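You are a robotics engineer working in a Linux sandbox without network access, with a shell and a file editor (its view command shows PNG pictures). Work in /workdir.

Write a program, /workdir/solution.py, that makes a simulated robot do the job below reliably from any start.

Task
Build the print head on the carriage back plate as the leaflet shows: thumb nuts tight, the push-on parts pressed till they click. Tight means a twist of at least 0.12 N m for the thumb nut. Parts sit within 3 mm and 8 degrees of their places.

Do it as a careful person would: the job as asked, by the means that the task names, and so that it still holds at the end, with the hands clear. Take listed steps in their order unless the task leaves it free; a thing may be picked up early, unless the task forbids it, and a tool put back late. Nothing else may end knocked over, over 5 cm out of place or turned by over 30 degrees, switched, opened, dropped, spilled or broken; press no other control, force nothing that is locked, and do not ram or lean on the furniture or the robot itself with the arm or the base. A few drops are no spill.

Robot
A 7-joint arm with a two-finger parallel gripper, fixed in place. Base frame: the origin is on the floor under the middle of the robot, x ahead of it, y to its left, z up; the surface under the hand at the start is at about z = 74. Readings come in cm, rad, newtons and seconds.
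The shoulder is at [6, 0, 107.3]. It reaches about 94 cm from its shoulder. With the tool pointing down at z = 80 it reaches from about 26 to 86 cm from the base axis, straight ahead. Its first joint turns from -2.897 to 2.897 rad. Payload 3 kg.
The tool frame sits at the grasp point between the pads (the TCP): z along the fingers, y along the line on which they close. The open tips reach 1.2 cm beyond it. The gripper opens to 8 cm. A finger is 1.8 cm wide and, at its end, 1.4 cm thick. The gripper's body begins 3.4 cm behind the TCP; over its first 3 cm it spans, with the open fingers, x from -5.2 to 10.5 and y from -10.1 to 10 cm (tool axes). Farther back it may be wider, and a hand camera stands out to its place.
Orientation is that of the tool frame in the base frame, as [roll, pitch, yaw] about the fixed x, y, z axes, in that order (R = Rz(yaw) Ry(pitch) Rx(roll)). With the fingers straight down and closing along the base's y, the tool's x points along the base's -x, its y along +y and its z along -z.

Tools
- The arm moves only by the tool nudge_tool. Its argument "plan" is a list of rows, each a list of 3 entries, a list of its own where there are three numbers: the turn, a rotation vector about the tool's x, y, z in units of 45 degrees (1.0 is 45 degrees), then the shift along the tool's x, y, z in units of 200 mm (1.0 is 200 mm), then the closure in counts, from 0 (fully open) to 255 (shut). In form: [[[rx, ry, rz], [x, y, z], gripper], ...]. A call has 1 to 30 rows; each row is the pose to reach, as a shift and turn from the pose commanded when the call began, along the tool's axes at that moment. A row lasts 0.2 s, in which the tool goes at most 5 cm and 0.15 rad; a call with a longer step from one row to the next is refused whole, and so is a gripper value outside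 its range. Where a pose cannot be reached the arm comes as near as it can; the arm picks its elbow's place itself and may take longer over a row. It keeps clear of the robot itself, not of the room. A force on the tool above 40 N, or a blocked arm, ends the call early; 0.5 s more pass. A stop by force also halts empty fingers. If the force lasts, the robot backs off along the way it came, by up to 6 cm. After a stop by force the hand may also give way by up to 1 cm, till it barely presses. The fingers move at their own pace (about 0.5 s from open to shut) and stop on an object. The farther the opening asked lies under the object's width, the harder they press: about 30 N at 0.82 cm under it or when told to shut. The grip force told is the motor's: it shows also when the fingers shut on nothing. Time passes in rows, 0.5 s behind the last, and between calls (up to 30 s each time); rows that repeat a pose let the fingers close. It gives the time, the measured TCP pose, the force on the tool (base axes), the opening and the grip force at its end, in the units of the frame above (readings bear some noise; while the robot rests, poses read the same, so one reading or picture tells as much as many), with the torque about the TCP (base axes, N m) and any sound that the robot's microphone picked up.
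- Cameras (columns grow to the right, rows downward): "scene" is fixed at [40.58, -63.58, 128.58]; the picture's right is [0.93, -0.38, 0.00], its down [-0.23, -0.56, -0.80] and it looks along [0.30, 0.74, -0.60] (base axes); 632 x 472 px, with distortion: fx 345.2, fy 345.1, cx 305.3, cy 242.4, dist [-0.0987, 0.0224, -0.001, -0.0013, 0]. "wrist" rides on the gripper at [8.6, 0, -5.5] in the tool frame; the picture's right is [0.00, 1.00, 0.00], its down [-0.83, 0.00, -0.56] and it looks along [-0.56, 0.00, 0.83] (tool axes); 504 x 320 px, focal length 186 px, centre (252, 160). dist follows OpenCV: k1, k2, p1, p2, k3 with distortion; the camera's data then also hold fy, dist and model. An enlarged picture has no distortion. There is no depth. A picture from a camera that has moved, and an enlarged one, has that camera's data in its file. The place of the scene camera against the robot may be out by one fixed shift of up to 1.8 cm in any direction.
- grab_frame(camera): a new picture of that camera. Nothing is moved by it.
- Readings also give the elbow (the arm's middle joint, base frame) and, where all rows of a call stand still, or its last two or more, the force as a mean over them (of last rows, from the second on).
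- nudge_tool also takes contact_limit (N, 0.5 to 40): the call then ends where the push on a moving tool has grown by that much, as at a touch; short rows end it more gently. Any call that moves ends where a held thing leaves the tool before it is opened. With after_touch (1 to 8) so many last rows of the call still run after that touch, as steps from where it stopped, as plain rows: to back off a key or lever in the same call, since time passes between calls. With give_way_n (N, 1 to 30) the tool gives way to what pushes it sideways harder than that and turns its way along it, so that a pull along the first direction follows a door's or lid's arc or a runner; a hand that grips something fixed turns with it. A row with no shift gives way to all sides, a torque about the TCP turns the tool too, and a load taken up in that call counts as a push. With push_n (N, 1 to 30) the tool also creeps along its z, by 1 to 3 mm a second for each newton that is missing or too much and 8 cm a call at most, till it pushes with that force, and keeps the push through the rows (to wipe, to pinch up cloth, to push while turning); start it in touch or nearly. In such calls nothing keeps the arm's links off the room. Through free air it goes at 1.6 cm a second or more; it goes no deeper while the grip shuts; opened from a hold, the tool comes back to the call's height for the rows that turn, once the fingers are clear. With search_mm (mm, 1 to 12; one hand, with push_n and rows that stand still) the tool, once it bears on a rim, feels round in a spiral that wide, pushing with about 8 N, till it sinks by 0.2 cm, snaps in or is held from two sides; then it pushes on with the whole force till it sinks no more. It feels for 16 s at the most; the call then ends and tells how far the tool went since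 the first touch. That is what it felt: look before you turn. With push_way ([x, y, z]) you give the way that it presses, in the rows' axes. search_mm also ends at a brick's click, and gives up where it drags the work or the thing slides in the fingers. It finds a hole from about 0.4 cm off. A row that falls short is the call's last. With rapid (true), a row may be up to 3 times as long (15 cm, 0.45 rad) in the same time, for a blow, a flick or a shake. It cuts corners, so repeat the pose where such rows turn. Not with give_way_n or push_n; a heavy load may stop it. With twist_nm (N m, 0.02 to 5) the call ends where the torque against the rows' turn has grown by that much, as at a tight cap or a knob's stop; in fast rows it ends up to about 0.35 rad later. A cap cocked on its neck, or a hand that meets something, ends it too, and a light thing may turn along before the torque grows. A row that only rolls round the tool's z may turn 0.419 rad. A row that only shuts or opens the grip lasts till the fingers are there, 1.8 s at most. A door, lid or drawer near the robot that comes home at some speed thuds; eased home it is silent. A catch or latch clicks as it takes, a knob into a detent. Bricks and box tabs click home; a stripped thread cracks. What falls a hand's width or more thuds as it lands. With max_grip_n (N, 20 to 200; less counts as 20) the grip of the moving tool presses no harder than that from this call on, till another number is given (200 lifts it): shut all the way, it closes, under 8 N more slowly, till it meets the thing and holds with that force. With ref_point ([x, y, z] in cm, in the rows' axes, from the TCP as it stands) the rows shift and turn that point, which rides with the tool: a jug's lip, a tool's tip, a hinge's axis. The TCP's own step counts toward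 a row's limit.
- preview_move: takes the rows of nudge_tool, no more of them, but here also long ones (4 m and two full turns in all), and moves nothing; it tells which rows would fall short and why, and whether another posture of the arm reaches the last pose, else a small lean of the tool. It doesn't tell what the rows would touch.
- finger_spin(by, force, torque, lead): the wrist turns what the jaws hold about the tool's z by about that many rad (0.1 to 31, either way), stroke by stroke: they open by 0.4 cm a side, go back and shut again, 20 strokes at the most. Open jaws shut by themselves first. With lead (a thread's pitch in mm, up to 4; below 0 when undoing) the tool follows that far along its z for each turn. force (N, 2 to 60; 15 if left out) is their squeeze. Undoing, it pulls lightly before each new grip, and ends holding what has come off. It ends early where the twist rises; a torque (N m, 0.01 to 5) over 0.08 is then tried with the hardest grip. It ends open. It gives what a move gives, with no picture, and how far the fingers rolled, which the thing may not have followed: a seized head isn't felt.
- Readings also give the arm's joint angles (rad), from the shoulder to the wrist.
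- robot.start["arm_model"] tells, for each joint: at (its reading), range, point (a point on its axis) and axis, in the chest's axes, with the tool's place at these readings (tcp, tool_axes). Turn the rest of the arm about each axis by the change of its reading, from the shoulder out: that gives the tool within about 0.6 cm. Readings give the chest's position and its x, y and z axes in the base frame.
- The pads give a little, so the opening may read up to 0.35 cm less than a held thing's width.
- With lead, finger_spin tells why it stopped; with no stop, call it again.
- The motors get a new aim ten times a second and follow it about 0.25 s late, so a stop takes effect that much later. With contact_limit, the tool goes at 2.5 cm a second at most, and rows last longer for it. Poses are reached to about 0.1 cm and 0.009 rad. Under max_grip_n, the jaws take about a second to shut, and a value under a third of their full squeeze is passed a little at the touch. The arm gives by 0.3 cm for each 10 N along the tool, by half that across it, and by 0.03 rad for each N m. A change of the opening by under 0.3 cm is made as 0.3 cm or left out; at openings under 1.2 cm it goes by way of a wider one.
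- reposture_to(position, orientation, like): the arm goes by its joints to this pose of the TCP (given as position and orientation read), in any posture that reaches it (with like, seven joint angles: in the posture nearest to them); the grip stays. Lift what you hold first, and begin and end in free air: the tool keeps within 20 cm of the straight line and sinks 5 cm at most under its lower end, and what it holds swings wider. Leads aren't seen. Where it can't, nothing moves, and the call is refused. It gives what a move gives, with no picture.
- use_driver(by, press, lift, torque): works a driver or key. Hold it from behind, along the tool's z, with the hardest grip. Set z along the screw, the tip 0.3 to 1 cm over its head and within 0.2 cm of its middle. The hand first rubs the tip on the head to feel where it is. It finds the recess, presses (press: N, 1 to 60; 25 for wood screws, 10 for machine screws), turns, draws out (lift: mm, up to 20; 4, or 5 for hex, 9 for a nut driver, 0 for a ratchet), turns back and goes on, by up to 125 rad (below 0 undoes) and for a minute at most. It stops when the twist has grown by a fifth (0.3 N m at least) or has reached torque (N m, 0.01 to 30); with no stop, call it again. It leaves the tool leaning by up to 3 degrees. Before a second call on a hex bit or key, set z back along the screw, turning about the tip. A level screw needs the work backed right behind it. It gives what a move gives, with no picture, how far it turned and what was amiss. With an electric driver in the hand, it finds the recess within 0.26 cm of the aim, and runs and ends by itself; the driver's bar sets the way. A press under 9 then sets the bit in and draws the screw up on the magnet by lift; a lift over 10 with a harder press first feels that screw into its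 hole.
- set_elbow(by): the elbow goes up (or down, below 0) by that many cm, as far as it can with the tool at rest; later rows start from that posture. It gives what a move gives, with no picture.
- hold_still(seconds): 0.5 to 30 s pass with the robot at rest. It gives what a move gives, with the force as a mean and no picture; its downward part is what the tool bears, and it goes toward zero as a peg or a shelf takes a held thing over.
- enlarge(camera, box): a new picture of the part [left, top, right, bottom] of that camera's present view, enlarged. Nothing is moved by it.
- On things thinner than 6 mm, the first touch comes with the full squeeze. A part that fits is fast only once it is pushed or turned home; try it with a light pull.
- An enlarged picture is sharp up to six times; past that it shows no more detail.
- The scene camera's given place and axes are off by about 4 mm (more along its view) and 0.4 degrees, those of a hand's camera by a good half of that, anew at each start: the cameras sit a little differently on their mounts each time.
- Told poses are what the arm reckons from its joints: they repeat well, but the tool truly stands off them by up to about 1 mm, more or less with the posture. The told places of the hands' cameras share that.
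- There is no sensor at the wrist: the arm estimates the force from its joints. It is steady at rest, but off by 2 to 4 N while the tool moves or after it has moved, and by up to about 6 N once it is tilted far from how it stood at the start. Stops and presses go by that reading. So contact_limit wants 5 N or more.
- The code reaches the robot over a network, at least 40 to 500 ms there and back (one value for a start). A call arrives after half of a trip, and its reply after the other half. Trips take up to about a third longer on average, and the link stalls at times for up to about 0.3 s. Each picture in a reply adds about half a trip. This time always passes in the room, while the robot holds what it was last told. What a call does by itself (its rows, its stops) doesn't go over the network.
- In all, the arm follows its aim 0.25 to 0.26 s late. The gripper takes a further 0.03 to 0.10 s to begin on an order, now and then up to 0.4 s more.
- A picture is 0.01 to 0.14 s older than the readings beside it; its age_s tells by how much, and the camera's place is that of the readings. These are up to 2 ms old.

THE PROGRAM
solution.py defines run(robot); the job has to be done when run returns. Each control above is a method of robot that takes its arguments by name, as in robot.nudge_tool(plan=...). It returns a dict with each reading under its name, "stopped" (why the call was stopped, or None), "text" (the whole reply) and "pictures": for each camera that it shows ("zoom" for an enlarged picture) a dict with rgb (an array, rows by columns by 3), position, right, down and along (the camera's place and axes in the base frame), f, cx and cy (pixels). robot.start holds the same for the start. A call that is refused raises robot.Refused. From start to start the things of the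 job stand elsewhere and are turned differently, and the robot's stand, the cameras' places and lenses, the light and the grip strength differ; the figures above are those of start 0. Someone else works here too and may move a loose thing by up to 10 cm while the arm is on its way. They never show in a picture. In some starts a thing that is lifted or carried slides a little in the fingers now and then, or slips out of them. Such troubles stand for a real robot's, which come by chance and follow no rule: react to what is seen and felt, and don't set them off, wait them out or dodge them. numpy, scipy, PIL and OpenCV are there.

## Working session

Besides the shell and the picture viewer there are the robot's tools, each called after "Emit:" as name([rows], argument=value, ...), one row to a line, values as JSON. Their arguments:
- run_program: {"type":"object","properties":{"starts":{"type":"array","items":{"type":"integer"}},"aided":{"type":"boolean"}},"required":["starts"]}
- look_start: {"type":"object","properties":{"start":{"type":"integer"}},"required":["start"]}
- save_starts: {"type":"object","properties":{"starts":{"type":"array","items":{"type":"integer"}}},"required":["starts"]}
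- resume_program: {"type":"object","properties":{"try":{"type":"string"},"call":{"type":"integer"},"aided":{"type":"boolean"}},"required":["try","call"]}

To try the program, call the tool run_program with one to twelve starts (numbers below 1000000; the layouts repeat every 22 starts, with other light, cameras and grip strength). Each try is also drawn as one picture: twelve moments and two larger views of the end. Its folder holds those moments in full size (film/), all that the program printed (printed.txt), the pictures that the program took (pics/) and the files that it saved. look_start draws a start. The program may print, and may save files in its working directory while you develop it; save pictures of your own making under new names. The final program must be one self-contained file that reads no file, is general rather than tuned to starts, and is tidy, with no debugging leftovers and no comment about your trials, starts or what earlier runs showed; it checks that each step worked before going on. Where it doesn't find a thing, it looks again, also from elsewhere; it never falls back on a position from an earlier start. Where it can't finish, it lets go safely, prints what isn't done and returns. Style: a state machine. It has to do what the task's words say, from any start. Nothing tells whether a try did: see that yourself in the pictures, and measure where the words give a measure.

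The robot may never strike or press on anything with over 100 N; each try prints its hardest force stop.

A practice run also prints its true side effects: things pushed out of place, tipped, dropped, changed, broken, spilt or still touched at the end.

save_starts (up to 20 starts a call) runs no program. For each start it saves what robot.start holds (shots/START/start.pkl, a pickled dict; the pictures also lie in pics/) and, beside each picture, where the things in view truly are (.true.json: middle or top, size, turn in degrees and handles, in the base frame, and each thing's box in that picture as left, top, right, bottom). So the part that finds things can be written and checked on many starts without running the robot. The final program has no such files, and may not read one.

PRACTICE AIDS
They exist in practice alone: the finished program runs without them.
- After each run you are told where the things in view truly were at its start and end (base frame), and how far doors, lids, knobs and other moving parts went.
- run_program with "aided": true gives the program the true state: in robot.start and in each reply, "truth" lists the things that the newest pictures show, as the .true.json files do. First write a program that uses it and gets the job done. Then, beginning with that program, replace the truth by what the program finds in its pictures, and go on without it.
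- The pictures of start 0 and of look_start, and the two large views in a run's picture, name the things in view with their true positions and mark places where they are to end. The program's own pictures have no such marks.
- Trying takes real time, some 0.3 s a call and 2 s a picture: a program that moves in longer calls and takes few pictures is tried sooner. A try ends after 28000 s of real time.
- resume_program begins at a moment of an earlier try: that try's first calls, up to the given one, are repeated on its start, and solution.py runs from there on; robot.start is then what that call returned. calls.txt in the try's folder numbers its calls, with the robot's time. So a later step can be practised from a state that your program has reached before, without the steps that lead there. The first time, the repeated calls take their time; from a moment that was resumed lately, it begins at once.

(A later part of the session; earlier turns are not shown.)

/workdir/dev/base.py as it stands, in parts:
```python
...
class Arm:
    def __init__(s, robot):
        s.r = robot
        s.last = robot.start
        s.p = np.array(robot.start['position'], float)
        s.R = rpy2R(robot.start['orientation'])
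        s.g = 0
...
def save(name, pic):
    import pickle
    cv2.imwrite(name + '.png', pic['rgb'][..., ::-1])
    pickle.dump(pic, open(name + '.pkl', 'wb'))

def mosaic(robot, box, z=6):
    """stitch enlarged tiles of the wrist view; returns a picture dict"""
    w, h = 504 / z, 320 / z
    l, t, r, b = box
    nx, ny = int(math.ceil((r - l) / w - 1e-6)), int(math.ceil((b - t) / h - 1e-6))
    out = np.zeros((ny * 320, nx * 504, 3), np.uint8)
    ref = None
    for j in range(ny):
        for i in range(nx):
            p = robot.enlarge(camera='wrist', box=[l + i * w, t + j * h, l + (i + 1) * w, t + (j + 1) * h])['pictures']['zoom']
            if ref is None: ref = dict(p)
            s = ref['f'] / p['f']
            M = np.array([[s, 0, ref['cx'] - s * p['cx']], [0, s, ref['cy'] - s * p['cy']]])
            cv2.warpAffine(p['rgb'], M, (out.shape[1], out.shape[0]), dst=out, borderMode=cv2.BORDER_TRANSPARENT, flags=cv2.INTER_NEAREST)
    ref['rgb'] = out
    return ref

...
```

Emit:
run_program(starts=[0], aided=true)

```text
start 0: the program ran to its end; ended at 76 s after 60 calls; force stops 0; side effects: none; picture: runs/006_start0/film.png
truly, at the start (base frame, cm): wheel spacer middle [65.1, 37.4, 74.5], turned 125.0 degrees; carriage wheel middle [71.0, 15.3, 74.5], turned 64.0 degrees; wheel spacer middle [50.1, 25.6, 74.5], turned -38.0 degrees; carriage wheel middle [70.8, 36.2, 74.5], turned -80.0 degrees; carriage wheel middle [63.9, 29.5, 74.5], turned -84.0 degrees; wheel spacer middle [51.2, 7.8, 74.5], turned -139.0 degrees; carriage wheel middle [68.6, 19.9, 74.5], turned -171.0 degrees; carriage front plate middle [61.5, -7.8, 75.4], turned -106.0 degrees; hot end middle [76.7, 2.1, 75.1], turned -21.0 degrees; hot end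 fan middle [69.0, 4.1, 74.5], turned 12.0 degrees; thumb nut middle [61.0, 35.8, 74.6], turned -86.0 degrees; thumb nut middle [46.1, 27.1, 74.6], turned 101.0 degrees; thumb nut middle [75.8, 12.3, 74.6], turned -102.0 degrees; thumb nut middle [74.1, 42.4, 74.6], turned 163.0 degrees; hot end clamp middle [75.4, 26.8, 74.5], turned 32.0 degrees; fan shroud middle [76.5, 17.4, 76.3], turned -87.0 degrees
truly, at the end (base frame, cm): wheel spacer middle [65.1, 37.4, 74.5], turned 125.0 degrees; carriage wheel middle [71.0, 15.3, 74.5], turned 64.0 degrees; wheel spacer middle [50.1, 25.6, 74.5], turned -38.0 degrees; carriage wheel middle [70.8, 36.2, 74.5], turned -80.0 degrees; wheel spacer middle [72.0, 11.0, 74.5], turned -152.0 degrees; carriage wheel middle [63.9, 29.5, 74.5], turned -84.0 degrees; wheel spacer middle [51.2, 7.8, 74.5], turned -139.0 degrees; carriage wheel middle [68.6, 19.9, 74.5], turned -171.0 degrees; carriage front plate middle [61.5, -7.8, 75.4], turned -106.0 degrees; hot end middle [76.7, 2.1, 75.1], turned -21.0 degrees; hot end fan middle [69.0, 4.1, 74.5], turned 12.0 degrees; thumb nut middle [61.0, 35.8, 74.6], turned -86.0 degrees; thumb nut middle [46.1, 27.1, 74.6], turned 101.0 degrees; thumb nut middle [75.8, 12.3, 74.6], turned -102.0 degrees; thumb nut middle [74.1, 42.4, 74.6], turned 163.0 degrees; hot end clamp middle [75.4, 26.8, 74.5], turned 32.0 degrees
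, 1.0, 2.6], 'yaw': 32.0, 'tilt': 90, 'foot_top_z': [74.0, 75.0]}, {'name': 'fan shroud', 'centre': [76.5, 17.4, 76.3], 'size': [4.5, 4.0, 4.6], 'yaw': -87.0, 'tilt': 0, 'foot_top_z': [74.0, 78.5]}]
guard 1 [39.96 17.52 84.22] 36.4
guard 2 [40.03 19.06 84.25] 38.1
jig 0 [69.04 16.97 91.89] 39.3
[{'name': 'wheel spacer', 'centre': [65.1, 37.4, 74.5], 'size': [1.2, 1.2, 1.0], 'yaw': 125.0, 'tilt': 0, 'foot_top_z': [74.0, 75.0]}, {'name': 'carriage wheel', 'centre': [71.0, 15.3, 74.5], 'size': [2.4, 2.4, 1.0], 'yaw': 64.0, 'tilt': 0, 'foot_top_z': [74.0, 75.0]}, {'name': 'wheel spacer', 'centre': [50.1, 25.6, 74.5], 'size': [1.2, 1.2, 1.0], 'yaw': -38.0, 'tilt': 0, 'foot_top_z': [74.0, 75.0]}, {'name': 'carriage wheel', 'centre': [70.8, 36.2, 74.5], 'size': [2.4, 2.4, 1.0], 'yaw': -80.0, 'tilt': 0, 'foot_top_z': [74.0, 75.0]}, {'name': 'carriage wheel', 'centre': [63.9, 29.5, 74.5], 'size': [2.4, 2.4, 1.0], 'yaw': -84.0, 'tilt': 0, 'foot_top_z': [74.0, 75.0]}, {'name': 'wheel spacer', 'centre': [51.2, 7.8, 74.5], 'size': [1.2, 1.2, 1.0], 'yaw': -139.0, 'tilt': 0, 'foot_top_z': [74.0, 75.0]}, {'name': 'carriage wheel', 'centre': [68.6, 19.9, 74.5], 'size': [2.4, 2.4, 1.0], 'yaw': -171.0, 'tilt': 0, 'foot_top_z': [74.0, 75.0]}, {'name': 'carriage front plate', 'centre': [61.5, -7.8, 75.4], 'size': [13.6, 9.8, 2.8], 'yaw': -106.0, 'tilt': 0, 'foot_top_z': [74.0, 76.8]}, {'name': 'hot end', 'centre': [76.7, 2.1, 75.1], 'size': [2.2, 8.3, 2.2], 'yaw': -21.0, 'tilt': 0, 'foot_top_z': [74.0, 76.2]}, {'name': 'hot end fan', 'centre': [69.0, 4.1, 74.5], 'size': [4.0, 4.0, 1.0], 'yaw': 12.0, 'tilt': 0, 'foot_top_z': [74.0, 75.0]}, {'name': 'thumb nut', 'centre': [61.0, 35.8, 74.6], 'size': [2.0, 2.0, 1.3], 'yaw': -86.0, 'tilt': 0, 'foot_top_z': [74.0, 75.3]}, {'name': 'thumb nut', 'centre':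 [46.1, 27.1, 74.6], 'size': [2.0, 2.0, 1.3], 'yaw': 101.0, 'tilt': 0, 'foot_top_z': [74.0, 75.3]}, {'name': 'thumb nut', 'centre': [75.8, 12.3, 74.6], 'size': [2.0, 2.0, 1.3], 'yaw': -102.0, 'tilt': 0, 'foot_top_z': [74.0, 75.3]}, {'name': 'thumb nut', 'centre': [74.1, 42.4, 74.6], 'size': [2.0, 2.0, 1.3], 'yaw': 163.0, 'tilt': 0, 'foot_top_z': [74.0, 75.3]}, {'name': 'hot end clamp', 'centre': [75.4, 26.8, 74.5], 'size': [4.5, 1.0, 2.6], 'yaw': 32.0, 'tilt': 90, 'foot_top_z': [74.0, 75.0]}, {'name': 'fan shroud', 'centre': [76.5, 17.4, 76.3], 'size': [4.5, 4.0, 4.6], 'yaw': -87.0, 'tilt': 0, 'foot_top_z': [74.0, 78.5]}]
jig 1 [58.06 13.44 91.32] 40.4
jig 2 [58.16 20.64 91.22] 42.0
```

```bash
cd /workdir; cat > dev/mont.py <<'E'
import sys,cv2,numpy as np
def mont(files,out,cols=3,scale=1.0,gamma=0.75,rot=True):
    ims=[]
    for f in files:
        a=cv2.imread(f) if isinstance(f,str) else f
        a=(255*(a/255.)**gamma).astype('uint8')
        if rot: a=a[::-1,::-1]
        if scale!=1: a=cv2.resize(a,None,fx=scale,fy=scale,interpolation=cv2.INTER_CUBIC if scale>1 else cv2.INTER_AREA)
        ims.append(a)
    h=max(i.shape[0] for i in ims); w=max(i.shape[1] for i in ims)
    rows=(len(ims)+cols-1)//cols
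    M=np.zeros((rows*h,cols*w,3),np.uint8)
    for k,a in enumerate(ims): M[(k//cols)*h:(k//cols)*h+a.shape[0],(k%cols)*w:(k%cols)*w+a.shape[1]]=a
    cv2.imwrite(out,M)
if __name__=='__main__':
    mont(sys.argv[4:],sys.argv[1],int(sys.argv[2]),float(sys.argv[3]))
E
python3 dev/mont.py pics/a.png 3 1.2 runs/006_start0/{plate,hot,clamp,shroud}?.png; python3 dev/mont.py pics/b.png 3 1 runs/006_start0/{jig,fan,guard,nut,wheel,spacer}?.png
```

```text
(no output)
```

View /workdir/pics/a.png

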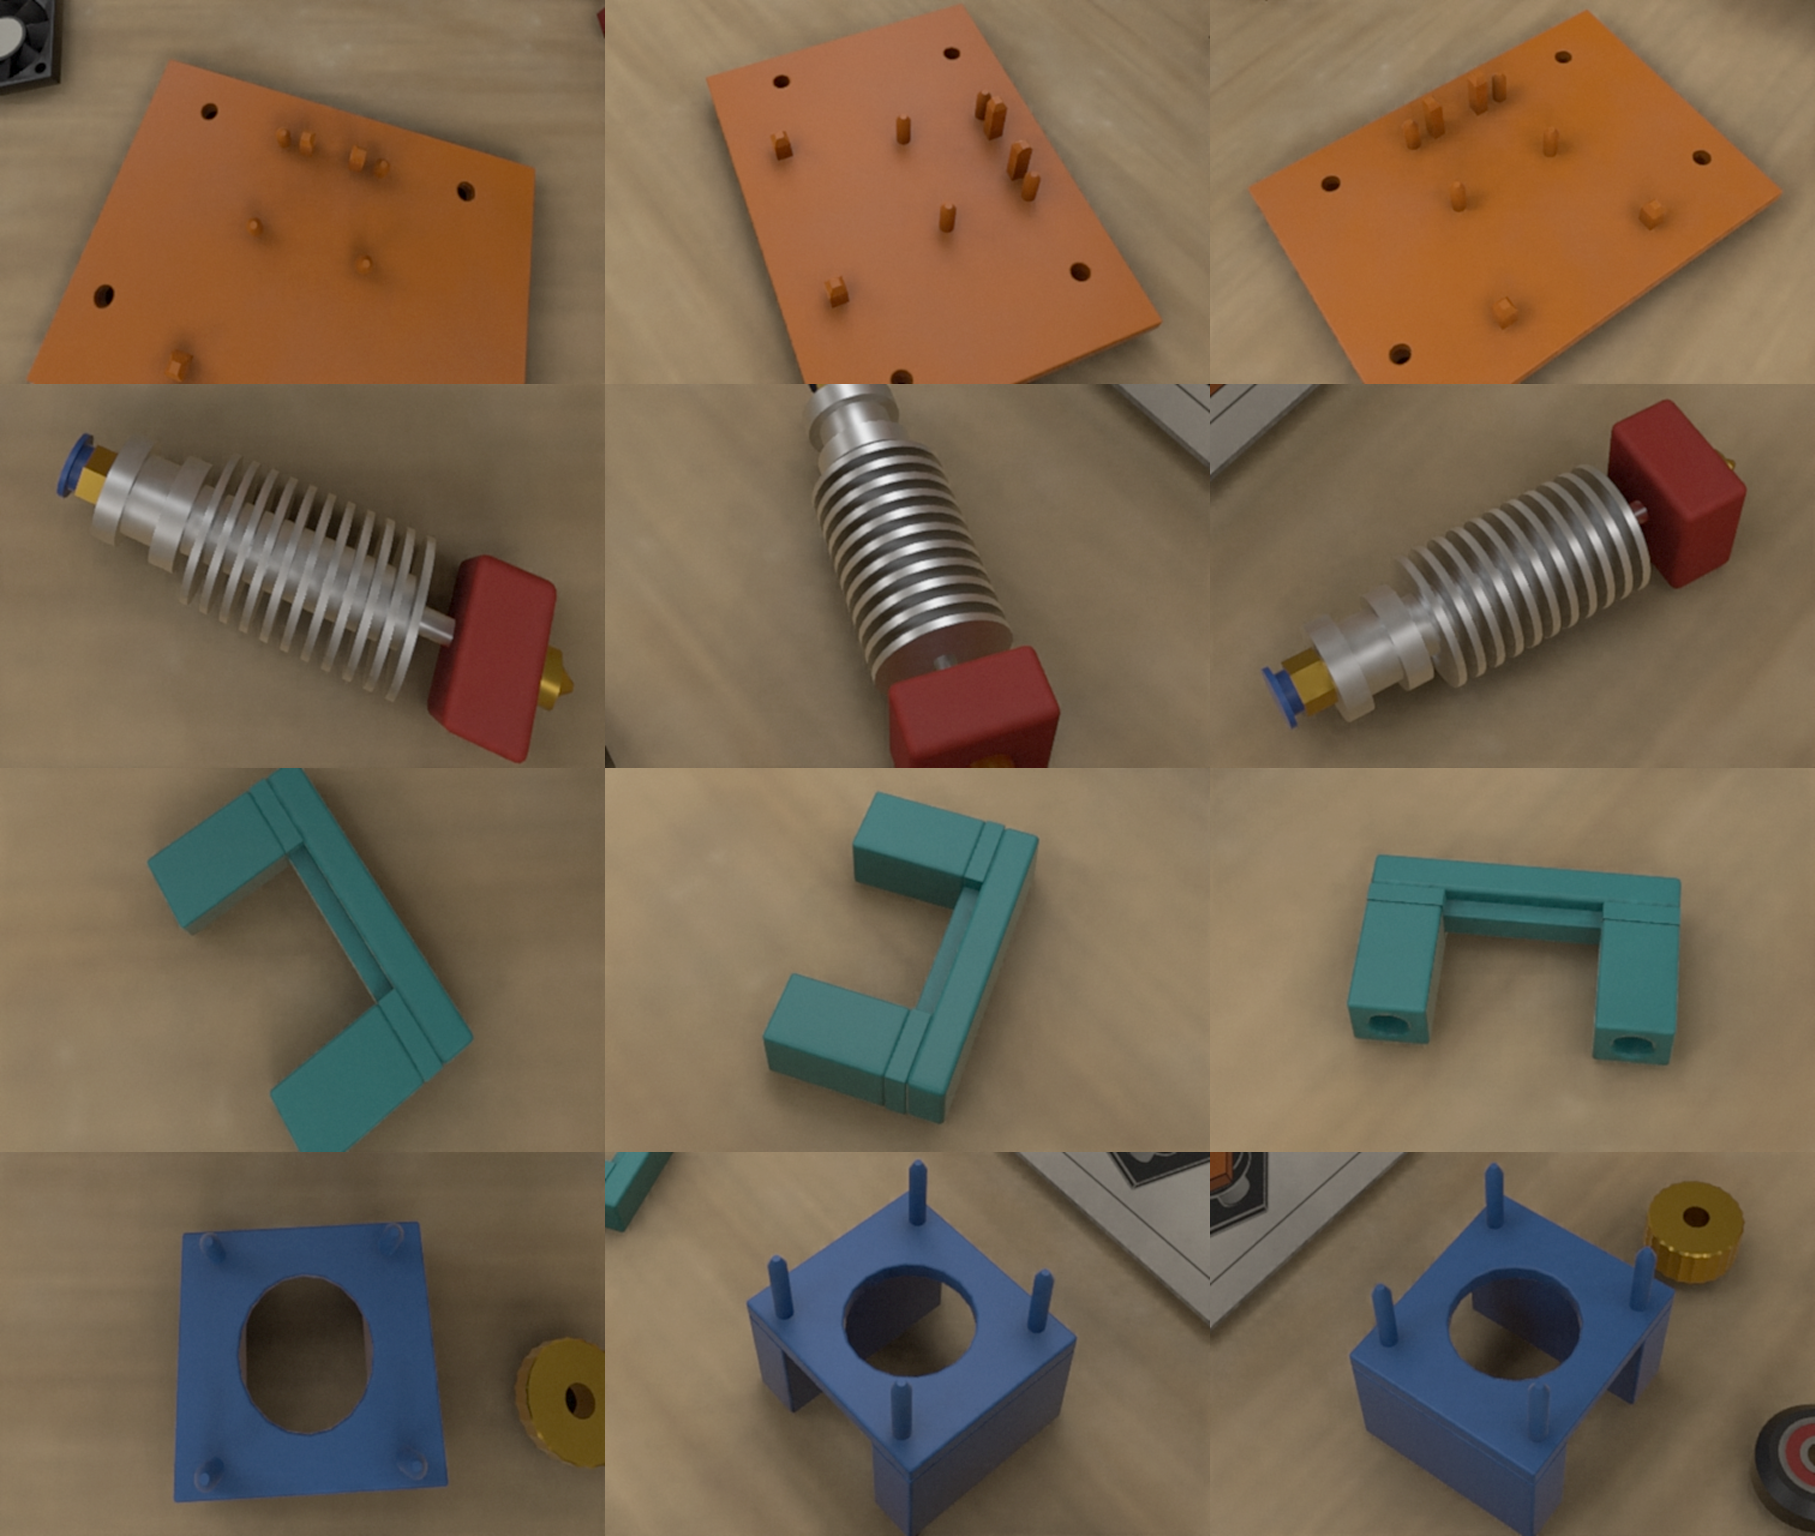

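View /workdir/pics/b.png

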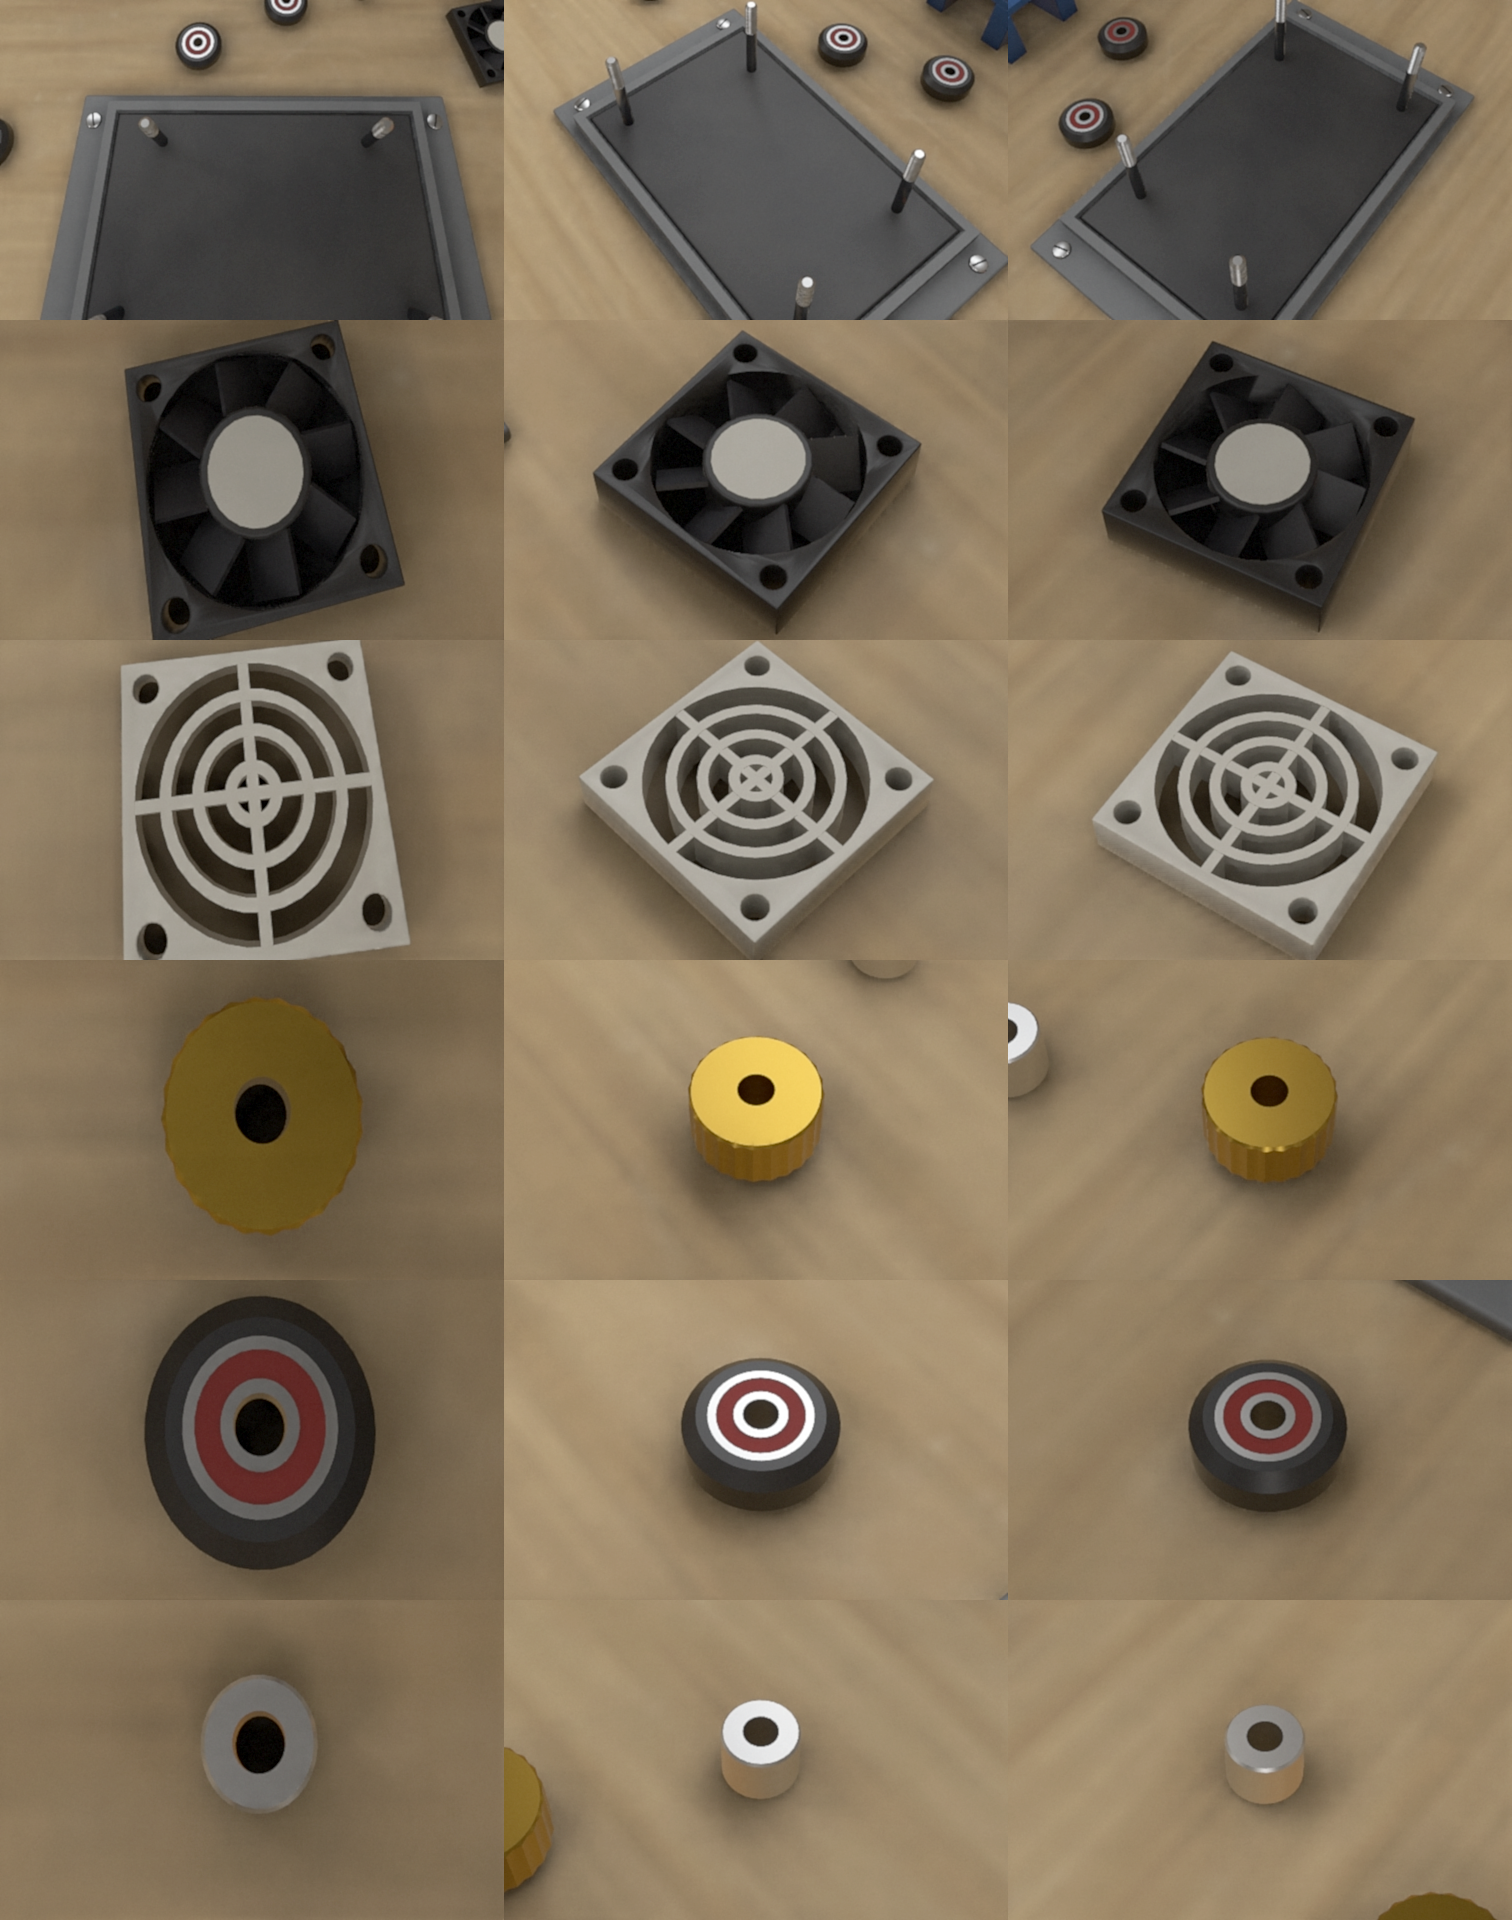

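```bash
mkdir -p /workdir/src; cd /workdir; cat > src/a_geom.py <<'E'
import math
from dataclasses import dataclass, field

import cv2
import numpy as np
from scipy import ndimage
from scipy.spatial import ConvexHull
from scipy.spatial.transform import Rotation

# ----------------------------------------------------------------------------------------------
# Rigid poses as 4 x 4 matrices; lengths in cm, angles in rad
# ----------------------------------------------------------------------------------------------

X, Y, Z = np.eye(3)


def pose(position=(0, 0, 0), rotvec=(0, 0, 0)):
    result = np.eye(4)
    result[:3, :3] = cv2.Rodrigues(np.array(rotvec, float))[0]
    result[:3, 3] = position
    return result


def shift(x=0.0, y=0.0, z=0.0):
    return pose((x, y, z))


def turn(axis, angle):
    return pose(rotvec=axis * angle)


def inverse(frame):
    result = np.eye(4)
    result[:3, :3] = frame[:3, :3].T
    result[:3, 3] = -frame[:3, :3].T @ frame[:3, 3]
    return result


def apply(frame, points):
    return np.asarray(points, float) @ frame[:3, :3].T + frame[:3, 3]


def rotvec_of(frame):
    return Rotation.from_matrix(frame[:3, :3]).as_rotvec()


def yaw_of(frame):
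    return math.atan2(frame[1, 0], frame[0, 0])


def wrap(angle, period=2 * math.pi):
    return (angle + period / 2) % period - period / 2


def unit(vectors):
    vectors = np.asarray(vectors, float)
    return vectors / np.maximum(np.linalg.norm(vectors, axis=-1, keepdims=True), 1e-12)


def norm(vector):
    return float(np.linalg.norm(vector))


def nudged(frame, twist):
    """The frame shifted by twist[:3] and turned about its own origin by twist[3:], both in the parent's axes."""
    result = pose(rotvec=twist[3:]) @ frame
    result[:3, 3] = frame[:3, 3] + twist[:3]
    return result


def twist_between(start, end):
    return np.concatenate([end[:3, 3] - start[:3, 3], rotvec_of(end @ inverse(start))])

E
cat > src/b_shape.py <<'E'

# ----------------------------------------------------------------------------------------------
# Shapes: convex solids that hide things, and the edges by which a part is found in a picture
# ----------------------------------------------------------------------------------------------


class Shape:
    def __init__(self, spacing=0.12):
        self.spacing = spacing
        self.solids = []
        self.barrels = []
        self.points = np.zeros((0, 3))
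        self.tangents = np.zeros((0, 3))

    def _add_edge(self, points, tangents):
        self.points = np.vstack([self.points, points])
        self.tangents = np.vstack([self.tangents, np.broadcast_to(tangents, points.shape)])

    def _along(self, start, end):
        count = max(2, round(norm(np.subtract(end, start)) / self.spacing))
        return np.linspace(start, end, count + 2)[1:-1]

    def line(self, start, end):
        self._add_edge(self._along(start, end), unit(np.subtract(end, start)))

    def outline(self, corners):
        for start, end in zip(corners, np.roll(corners, -1, axis=0)):
            self.line(start, end)

    @staticmethod
    def _spokes(axis, count):
        first = unit(np.cross(axis, X if abs(axis[0]) < 0.9 else Y))
        angles = np.linspace(0, 2 * math.pi, count, endpoint=False)[:, None]
        return np.cos(angles) * first + np.sin(angles) * np.cross(axis, first)

    def circle(self, centre, radius, axis=Z):
        spokes = self._spokes(axis, max(20, round(2 * math.pi * radius / self.spacing)))
        self._add_edge(centre + radius * spokes, np.cross(axis, spokes))

    def solid(self, corners, paint=None):
        corners = np.array(corners, float)
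        planes = np.unique(ConvexHull(corners).equations.round(6), axis=0)
        self.solids.append((corners, planes, paint))

    def prism(self, lower, upper, paint=None, edges=True):
        self.solid(np.vstack([lower, upper]), paint)
        if edges:
            self.outline(np.array(lower, float))
            self.outline(np.array(upper, float))
            for start, end in zip(lower, upper):
                self.line(start, end)

    def box(self, xs, ys, zs, paint=None, edges=True):
        self.prism(rectangle(xs, ys, zs[0]), rectangle(xs, ys, zs[1]), paint, edges)

    def barrel(self, start, end, radius, paint=None, end_radius=None, rims=(True, True), sides=True):
        """A cylinder or a cone."""
        start, end = np.array(start, float), np.array(end, float)
        end_radius = radius if end_radius is None else end_radius
        axis = unit(end - start)
        spokes = self._spokes(axis, 16)
        self.solid(np.vstack([start + radius * spokes, end + end_radius * spokes]), paint)
        for wanted, centre, size in zip(rims, (start, end), (radius, end_radius)):
            if wanted:
                self.circle(centre, size, axis)
        if sides:
            self.barrels.append((start, end, radius, end_radius))

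    def edges_from(self, eye):
        """Points and tangents of the fixed edges and of the barrels' outlines, seen from a point."""
        points, tangents = [self.points], [self.tangents]
        for start, end, radius, end_radius in self.barrels:
            axis, length = unit(end - start), norm(end - start)
            height = (eye - start) @ axis
            outward = eye - start - height * axis
            cosine = (radius + (end_radius - radius) * height / length) / max(norm(outward), 1e-9)
            if abs(cosine) < 0.9:
                for side in (-1, 1):
                    spoke = cosine * unit(outward) + side * math.sqrt(1 - cosine**2) * np.cross(axis, unit(outward))
                    foot, head = start + radius * spoke, end + end_radius * spoke
                    points.append(self._along(foot, head))
                    tangents.append(np.broadcast_to(unit(head - foot), points[-1].shape))
        return np.vstack(points), np.vstack(tangents)

    def hides(self, points, eye, margin=-0.015):
        """Which of the points are out of sight from the eye."""
        hidden = np.zeros(len(points), bool)
        for _, planes, _ in self.solids:
            at_point = points @ planes[:, :3].T + planes[:, 3] - margin
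            rate = (planes[:, :3] @ eye + planes[:, 3] - margin) - at_point
            crossing = -at_point / np.where(np.abs(rate) < 1e-9, 1e-9, rate)
            enters = np.where(rate <= -1e-9, crossing, 0).max(axis=1).clip(min=0)
            leaves = np.where(rate > -1e-9, crossing, 1).min(axis=1).clip(max=1)
            hidden |= enters < leaves
        return hidden

    @property
    def corners(self):
        return np.vstack([corners for corners, _, _ in self.solids])


def rectangle(xs, ys, z):
    return np.array([(xs[0], ys[0], z), (xs[1], ys[0], z), (xs[1], ys[1], z), (xs[0], ys[1], z)], float)


def span(half, middle=0.0):
    return middle - half, middle + half

E
cat > dev/t_cal0.py <<'E'
import pickle,sys
for f in ('a_geom','b_shape'): exec(open(f'/workdir/src/{f}.py').read())
def load(n,run='006_start0'):
    return pickle.load(open(f'/workdir/runs/{run}/{n}.pkl','rb'))
def camT(p):
    T=np.eye(4); R=np.array([p['right'],p['down'],p['along']]).T
    U,_,V=np.linalg.svd(R); T[:3,:3]=U@V; T[:3,3]=p['position']; return T
def ortho(p,T,frame,xs,ys,res=0.01):
    gx,gy=np.meshgrid(np.arange(xs[0],xs[1],res),np.arange(ys[1],ys[0],-res))
    q=apply(inverse(T)@frame,np.stack([gx,gy,0*gx],-1))
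    u=(p['cx']+p['f']*q[...,0]/q[...,2]-0.5).astype('f4'); v=(p['cy']+p['f']*q[...,1]/q[...,2]-0.5).astype('f4')
    return cv2.remap(p['rgb'],u,v,cv2.INTER_CUBIC)
if __name__=='__main__':
    # centres of the wheel's and nut's holes, by a dark-blob centroid
    for n,P in dict(wheel=[63.9,29.5,75.0],nut=[61,35.8,75.3],spacer=[50.1,25.6,75.0]).items():
        for k in range(3):
            p=load(f'{n}{k}'); o=ortho(p,camT(p),shift(*P),(-.8,.8),(-.8,.8),0.005).astype(float).mean(2)
            m=ndimage.binary_opening(o<45,iterations=4); l,c=ndimage.label(m)
            i=l[ndimage.distance_transform_edt(~m,return_indices=True)[1][0][160,160],ndimage.distance_transform_edt(~m,return_indices=True)[1][1][160,160]]
            y,x=ndimage.center_of_mass(l==i); print(n,k,round(x*.005-.8,3),round(.8-y*.005,3),round(2*math.sqrt((l==i).sum()/math.pi)*.005,3),p['f'],p['cx'],p['cy'])
E
python3 dev/t_cal0.py
```

```text
wheel 0 0.107 -0.133 0.506 1115.4 248.4 879.7
wheel 1 0.148 -0.073 0.495 1115.4 251.4 218.1
wheel 2 0.091 -0.137 0.521 1116.7 249.6 204.7
nut 0 0.041 -0.137 0.561 1116.7 256.8 876.1
nut 1 0.095 -0.042 0.532 1115.4 243.0 206.1
nut 2 0.065 -0.1 0.554 1116.7 252.0 215.5
spacer 0 0.117 -0.009 0.505 1115.4 231.6 891.7
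spacer 1 0.198 0.01 0.498 1116.7 252.0 213.1
spacer 2 0.168 -0.07 0.519 1116.7 252.0 211.3
```

```bash
cd /workdir; cat > src/d_fit.py <<'E'

# ----------------------------------------------------------------------------------------------
# Pictures, and fitting shapes to the edges in them
# ----------------------------------------------------------------------------------------------


def camera_pose(data):
    left, _, right = np.linalg.svd(np.array([data["right"], data["down"], data["along"]]).T)
    frame = pose(data["position"])
    frame[:3, :3] = left @ right
    return frame


def sample(image, pixels):
    pixels = np.asarray(pixels, np.float32)
    return cv2.remap(image, pixels[..., 0], pixels[..., 1], cv2.INTER_LINEAR, borderMode=cv2.BORDER_REPLICATE)


class Picture:
    """A picture of the hand camera; blockers are (shape, camera_from_shape) of things known to be in view."""

    def __init__(self, data, tool, mount, blockers=()):
        self.rgb = np.asarray(data["rgb"])
        self.focal = data["f"]
        self.centre = np.array([data["cx"], data["cy"]]) - 0.5
        self.size = np.array(self.rgb.shape[1::-1])
        self.tool = tool
        self.camera = tool @ mount
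        self.blockers = list(blockers)

    @cached_property
    def gradients(self):
        tone = cv2.GaussianBlur(np.sqrt(self.rgb.astype(np.float32) + 8), (0, 0), 1.0)
        slopes = [cv2.Sobel(tone, cv2.CV_32F, dx, 1 - dx, scale=1 / 8) for dx in (1, 0)]
        grain = np.median(np.linalg.norm(slopes[0], axis=2)) + 0.004
        return [slope / grain for slope in slopes]

    def pixels(self, points):
        """Pixels of points that are given in the camera's frame."""
        return self.centre + self.focal * points[..., :2] / np.maximum(points[..., 2:], 0.1)

    def project(self, points):
        return self.pixels(apply(inverse(self.camera), points))

    def inside(self, pixels, margin=0):
        return ((pixels >= margin) & (pixels <= self.size - 1 - margin)).all(axis=-1)

    def onto_level(self, pixels, height):
        """Where the rays through the pixels meet a level plane."""
        flat = (np.asarray(pixels, float) - self.centre) / self.focal
        rays = np.concatenate([flat, np.ones_like(flat[..., :1])], axis=-1) @ self.camera[:3, :3].T
        return self.camera[:3, 3] + rays * (height - self.camera[2, 3]) / np.minimum(rays[..., 2:], -1e-3)

    def visible_edges(self, shape, frame):
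        """The shape's edge points in view, with their pixels and normals; frame is camera_from_shape."""
        eye = inverse(frame)[:3, 3]
        points, tangents = shape.edges_from(eye)
        pixels = self.pixels(apply(frame, points))
        along = self.pixels(apply(frame, points + 0.01 * tangents)) - pixels
        keep = self.inside(pixels, 3) & (np.linalg.norm(along, axis=1) > 0.002 * self.focal / norm(eye))
        keep[keep] = ~shape.hides(points[keep], eye)
        for blocker, place in self.blockers:
            if blocker is not shape:
                back = inverse(place)
                keep[keep] = ~blocker.hides(apply(back @ frame, points[keep]), back[:3, 3], blocker.margin)
        return points[keep], pixels[keep], unit(along[keep])[:, ::-1] * (1, -1)

    def edge_strength(self, pixels, normals):
        """How much the picture changes across the given directions and not along them, in units of its grain."""
        right, down = (sample(slope, pixels) for slope in self.gradients)
        nx, ny = normals[..., :1], normals[..., 1:]
        across = np.linalg.norm(right * nx + down * ny, axis=-1)
        return np.maximum(across - 0.6 * np.linalg.norm(down * nx - right * ny, axis=-1), 0)

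    def nearest_edges(self, pixels, normals, reach):
        """Offset along each normal to the likeliest edge within reach, and the weight that it deserves."""
        steps = np.arange(-math.ceil(reach) - 1, math.ceil(reach) + 2, dtype=np.float32)
        strength = self.edge_strength(pixels[:, None] + steps[:, None] * normals[:, None], normals[:, None])
        before, middle, after = strength[:, :-2], strength[:, 1:-1], strength[:, 2:]
        peaks = (middle >= before) & (middle > after) & (middle > WEAKEST_EDGE)
        score = peaks * np.sqrt(np.minimum(middle, 40)) * np.exp(-((steps[1:-1] / reach) ** 2))
        rows, best = np.arange(len(pixels)), score.argmax(axis=1)
        before, middle, after = before[rows, best], middle[rows, best], after[rows, best]
        offsets = steps[1:-1][best] + 0.5 * (after - before) / np.maximum(2 * middle - before - after, 1e-6)
        found = peaks[rows, best]
        return np.where(found, offsets, 0), found * middle**2 / (middle**2 + (2 * WEAKEST_EDGE) ** 2)


WEAKEST_EDGE = 2.5


@dataclass
class Fit:
    state: np.ndarray
    spread: np.ndarray
    shares: list
    counts: list
    frame: np.ndarray = None

    @property
    def share(self):
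        """The part of all edge points in view that lie on an edge of their picture."""
        return float(np.dot(self.shares, self.counts) / max(sum(self.counts), 1))


def fit_edges(sights, frames_of, spreads, start=None, reaches=(10, 7, 5, 3, 2, 2)):
    """Finds the state that lays each (picture, shape) of sights on its edges.

    frames_of(state) gives camera_from_shape for each sight; spreads tell how far from zero the state is expected.
    """
    spreads = np.asarray(spreads, float)
    state = np.zeros(len(spreads)) if start is None else np.array(start, float)
    for reach in reaches:
        matches = []
        for (picture, shape), frame in zip(sights, frames_of(state)):
            points, pixels, normals = picture.visible_edges(shape, frame)
            offsets, weights = picture.nearest_edges(pixels, normals, reach) if len(points) else (np.zeros(0),) * 2
            matches.append((points, normals, (pixels * normals).sum(axis=1) + offsets, weights))

        def misfits(trial):
            return [
                (picture.pixels(apply(frame, points)) * normals).sum(axis=1) - goals
                for (picture, _), frame, (points, normals, goals, _) in zip(sights, frames_of(trial), matches)
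            ]

        misfit = np.concatenate(misfits(state))
        trust = np.concatenate([match[3] for match in matches])
        slopes = np.stack([np.concatenate(misfits(state + step)) - misfit for step in np.eye(len(state)) * 1e-4], 1) / 1e-4
        step = np.zeros(len(state))
        for scale in (0.7, 0.5, 0.35, 0.3):
            weights = trust / (1 + ((misfit + slopes @ step) / (scale * reach)) ** 2) ** 2 / PIXEL_SPREAD**2
            normal = slopes.T @ (slopes * weights[:, None]) + np.diag(spreads**-2)
            step = -np.linalg.solve(normal, slopes.T @ (weights * misfit) + state / spreads**2)
        state = state + step
    hits = [(np.abs(misfit) < 1.2) & (match[3] > 0) for misfit, match in zip(misfits(state), matches)]
    shares = [float(hit.mean()) if len(hit) else 0.0 for hit in hits]
    return Fit(state, np.sqrt(np.diag(np.linalg.inv(normal))), shares, [len(hit) for hit in hits])


PIXEL_SPREAD = 1.5
E
sed -i 's/^from dataclasses import dataclass, field/from dataclasses import dataclass, field\nfrom functools import cached_property/' src/a_geom.py
sed -i 's/    def __init__(self, spacing=0.12):/    def __init__(self, spacing=0.12, margin=0.03):/; s/        self.spacing = spacing/        self.spacing = spacing\n        self.margin = margin/' src/b_shape.py
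cat > dev/tools.py <<'E'
import pickle,sys,glob,os,time
sys.path.insert(0,'/workdir/dev')
from mont import mont
def use(*names):
    g=sys._getframe(1).f_globals
    for n in names:
        f=glob.glob(f'/workdir/src/{n}_*.py')[0]
        exec(compile(open(f).read(),f,'exec'),g)
def overlay(pic,items,scale=2,crop=None):
    import cv2,numpy as np
    im=cv2.resize((255*(pic.rgb[...,::-1]/255.)**0.75).astype('uint8'),None,fx=scale,fy=scale,interpolation=cv2.INTER_CUBIC)
    for shape,frame in items:
        pts,px,n=pic.visible_edges(shape,frame)
        if not len(pts): continue
        off,w=pic.nearest_edges(px,n,2)
        for p,o,ww in zip(px,off,w):
            c=(0,255,0) if (ww>0 and abs(o)<1.2) else (255,0,255)
            cv2.circle(im,tuple(int(round(((v+0.5)*scale-0.5)*16)) for v in p),14,c,-1,cv2.LINE_AA,4)
    return im
E
cat > dev/t_cal.py <<'E'
from tools import *
use('a','b','d')
def load(n,run='006_start0'):
    return pickle.load(open(f'/workdir/runs/{run}/{n}.pkl','rb'))
st=pickle.load(open('/workdir/shots/0/start.pkl','rb'))
T0=pose(st['position']); T0[:3,:3]=Rotation.from_euler('xyz',st['orientation']).as_matrix()
told=inverse(T0)@camera_pose(st['pictures']['wrist'])
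def pic(n,mount=told,run='006_start0'):
    d=load(n,run); return Picture(d,camera_pose(d)@inverse(told),mount)
def rings(rs,z):
    s=Shape()
    for r in rs: s.circle(Z*z,r)
    return s
def sq(h,holes,z):
    s=Shape(); s.outline(rectangle(span(2),span(2),z))
    for x in(-1.6,1.6):
        for y in(-1.6,1.6): s.circle(np.array([x,y,z]),holes)
    return s
if __name__=='__main__':
    fan=sq(1,0.2,1.0); fan.circle(Z*1.0,0.8)
    things=dict(wheel=(rings([.26,.4,.66,.8],1.0),[63.9+.1,29.5-.1,74],0),nut=(rings([.28,1.0],1.25),[61.05,35.7,74],0),spacer=(rings([.26,.58],1.0),[50.25,25.6,74],0),
       guard=(sq(.8,.2,.8),[40.7,18.15,74],-84),fan=(fan,[69.1,4.0,74],12))
    sights=[];idx=[]
    for i,(n,(s,P,yaw)) in enumerate(things.items()):
        for k in range(3): sights.append((pic(f'{n}{k}'),s)); idx.append(i)
    F=[pose(P,Z*math.radians(y)) for s,P,y in things.values()]
    def fr(x):
        m=nudged(told,x[:6])
        return [inverse(p.tool@m)@nudged(F[i],np.r_[x[6+4*i:9+4*i],0,0,x[9+4*i]]) for (p,s),i in zip(sights,idx)]
    f=fit_edges(sights,fr,[.2,.2,.05,.005,.005,.005]+[.3,.3,.2,.1]*5,reaches=(12,10,7,5,3,2,2))
    print(f.state[:6].round(4),f.spread[:6].round(4)); print(f.state[6:].reshape(-1,4).round(3)); print(np.round(f.shares,2))
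    print(nudged(told,f.state[:6]))
    np.save('/workdir/dev/mount0.npy',nudged(told,f.state[:6]))
    mont([overlay(p,[(s,T)],1.2) for (p,s),T in zip(sights,fr(f.state))],'/workdir/pics/a.png',3,gamma=1)
E
cd dev; time python3 t_cal.py
```

```text
[ 0.035   0.0165 -0.0002 -0.0022  0.0003  0.0012] [0.0131 0.0206 0.0432 0.0014 0.0009 0.0003]
[[-0.006  0.016 -0.007 -0.   ]
 [-0.04   0.01   0.058  0.   ]
 [-0.007 -0.004  0.01   0.   ]
 [-0.035  0.047 -0.033  0.   ]
 [ 0.037  0.113 -0.03   0.004]]
[0.67 1.   1.   0.74 0.5  0.25 0.22 0.98 0.64 0.93 0.99 0.92 0.8  0.64
 0.91]
[[-5.28628609e-04 -8.27255830e-01 -5.61825162e-01  8.47509687e+00]
 [ 9.99999085e-01 -1.13671872e-03  7.32841971e-04 -2.33184572e-02]
 [-1.24488497e-03 -5.61824261e-01  8.27255674e-01 -5.52021164e+00]
 [ 0.00000000e+00  0.00000000e+00  0.00000000e+00  1.00000000e+00]]
real	0m1.036s
user	0m1.220s
sys	0m0.189s
```

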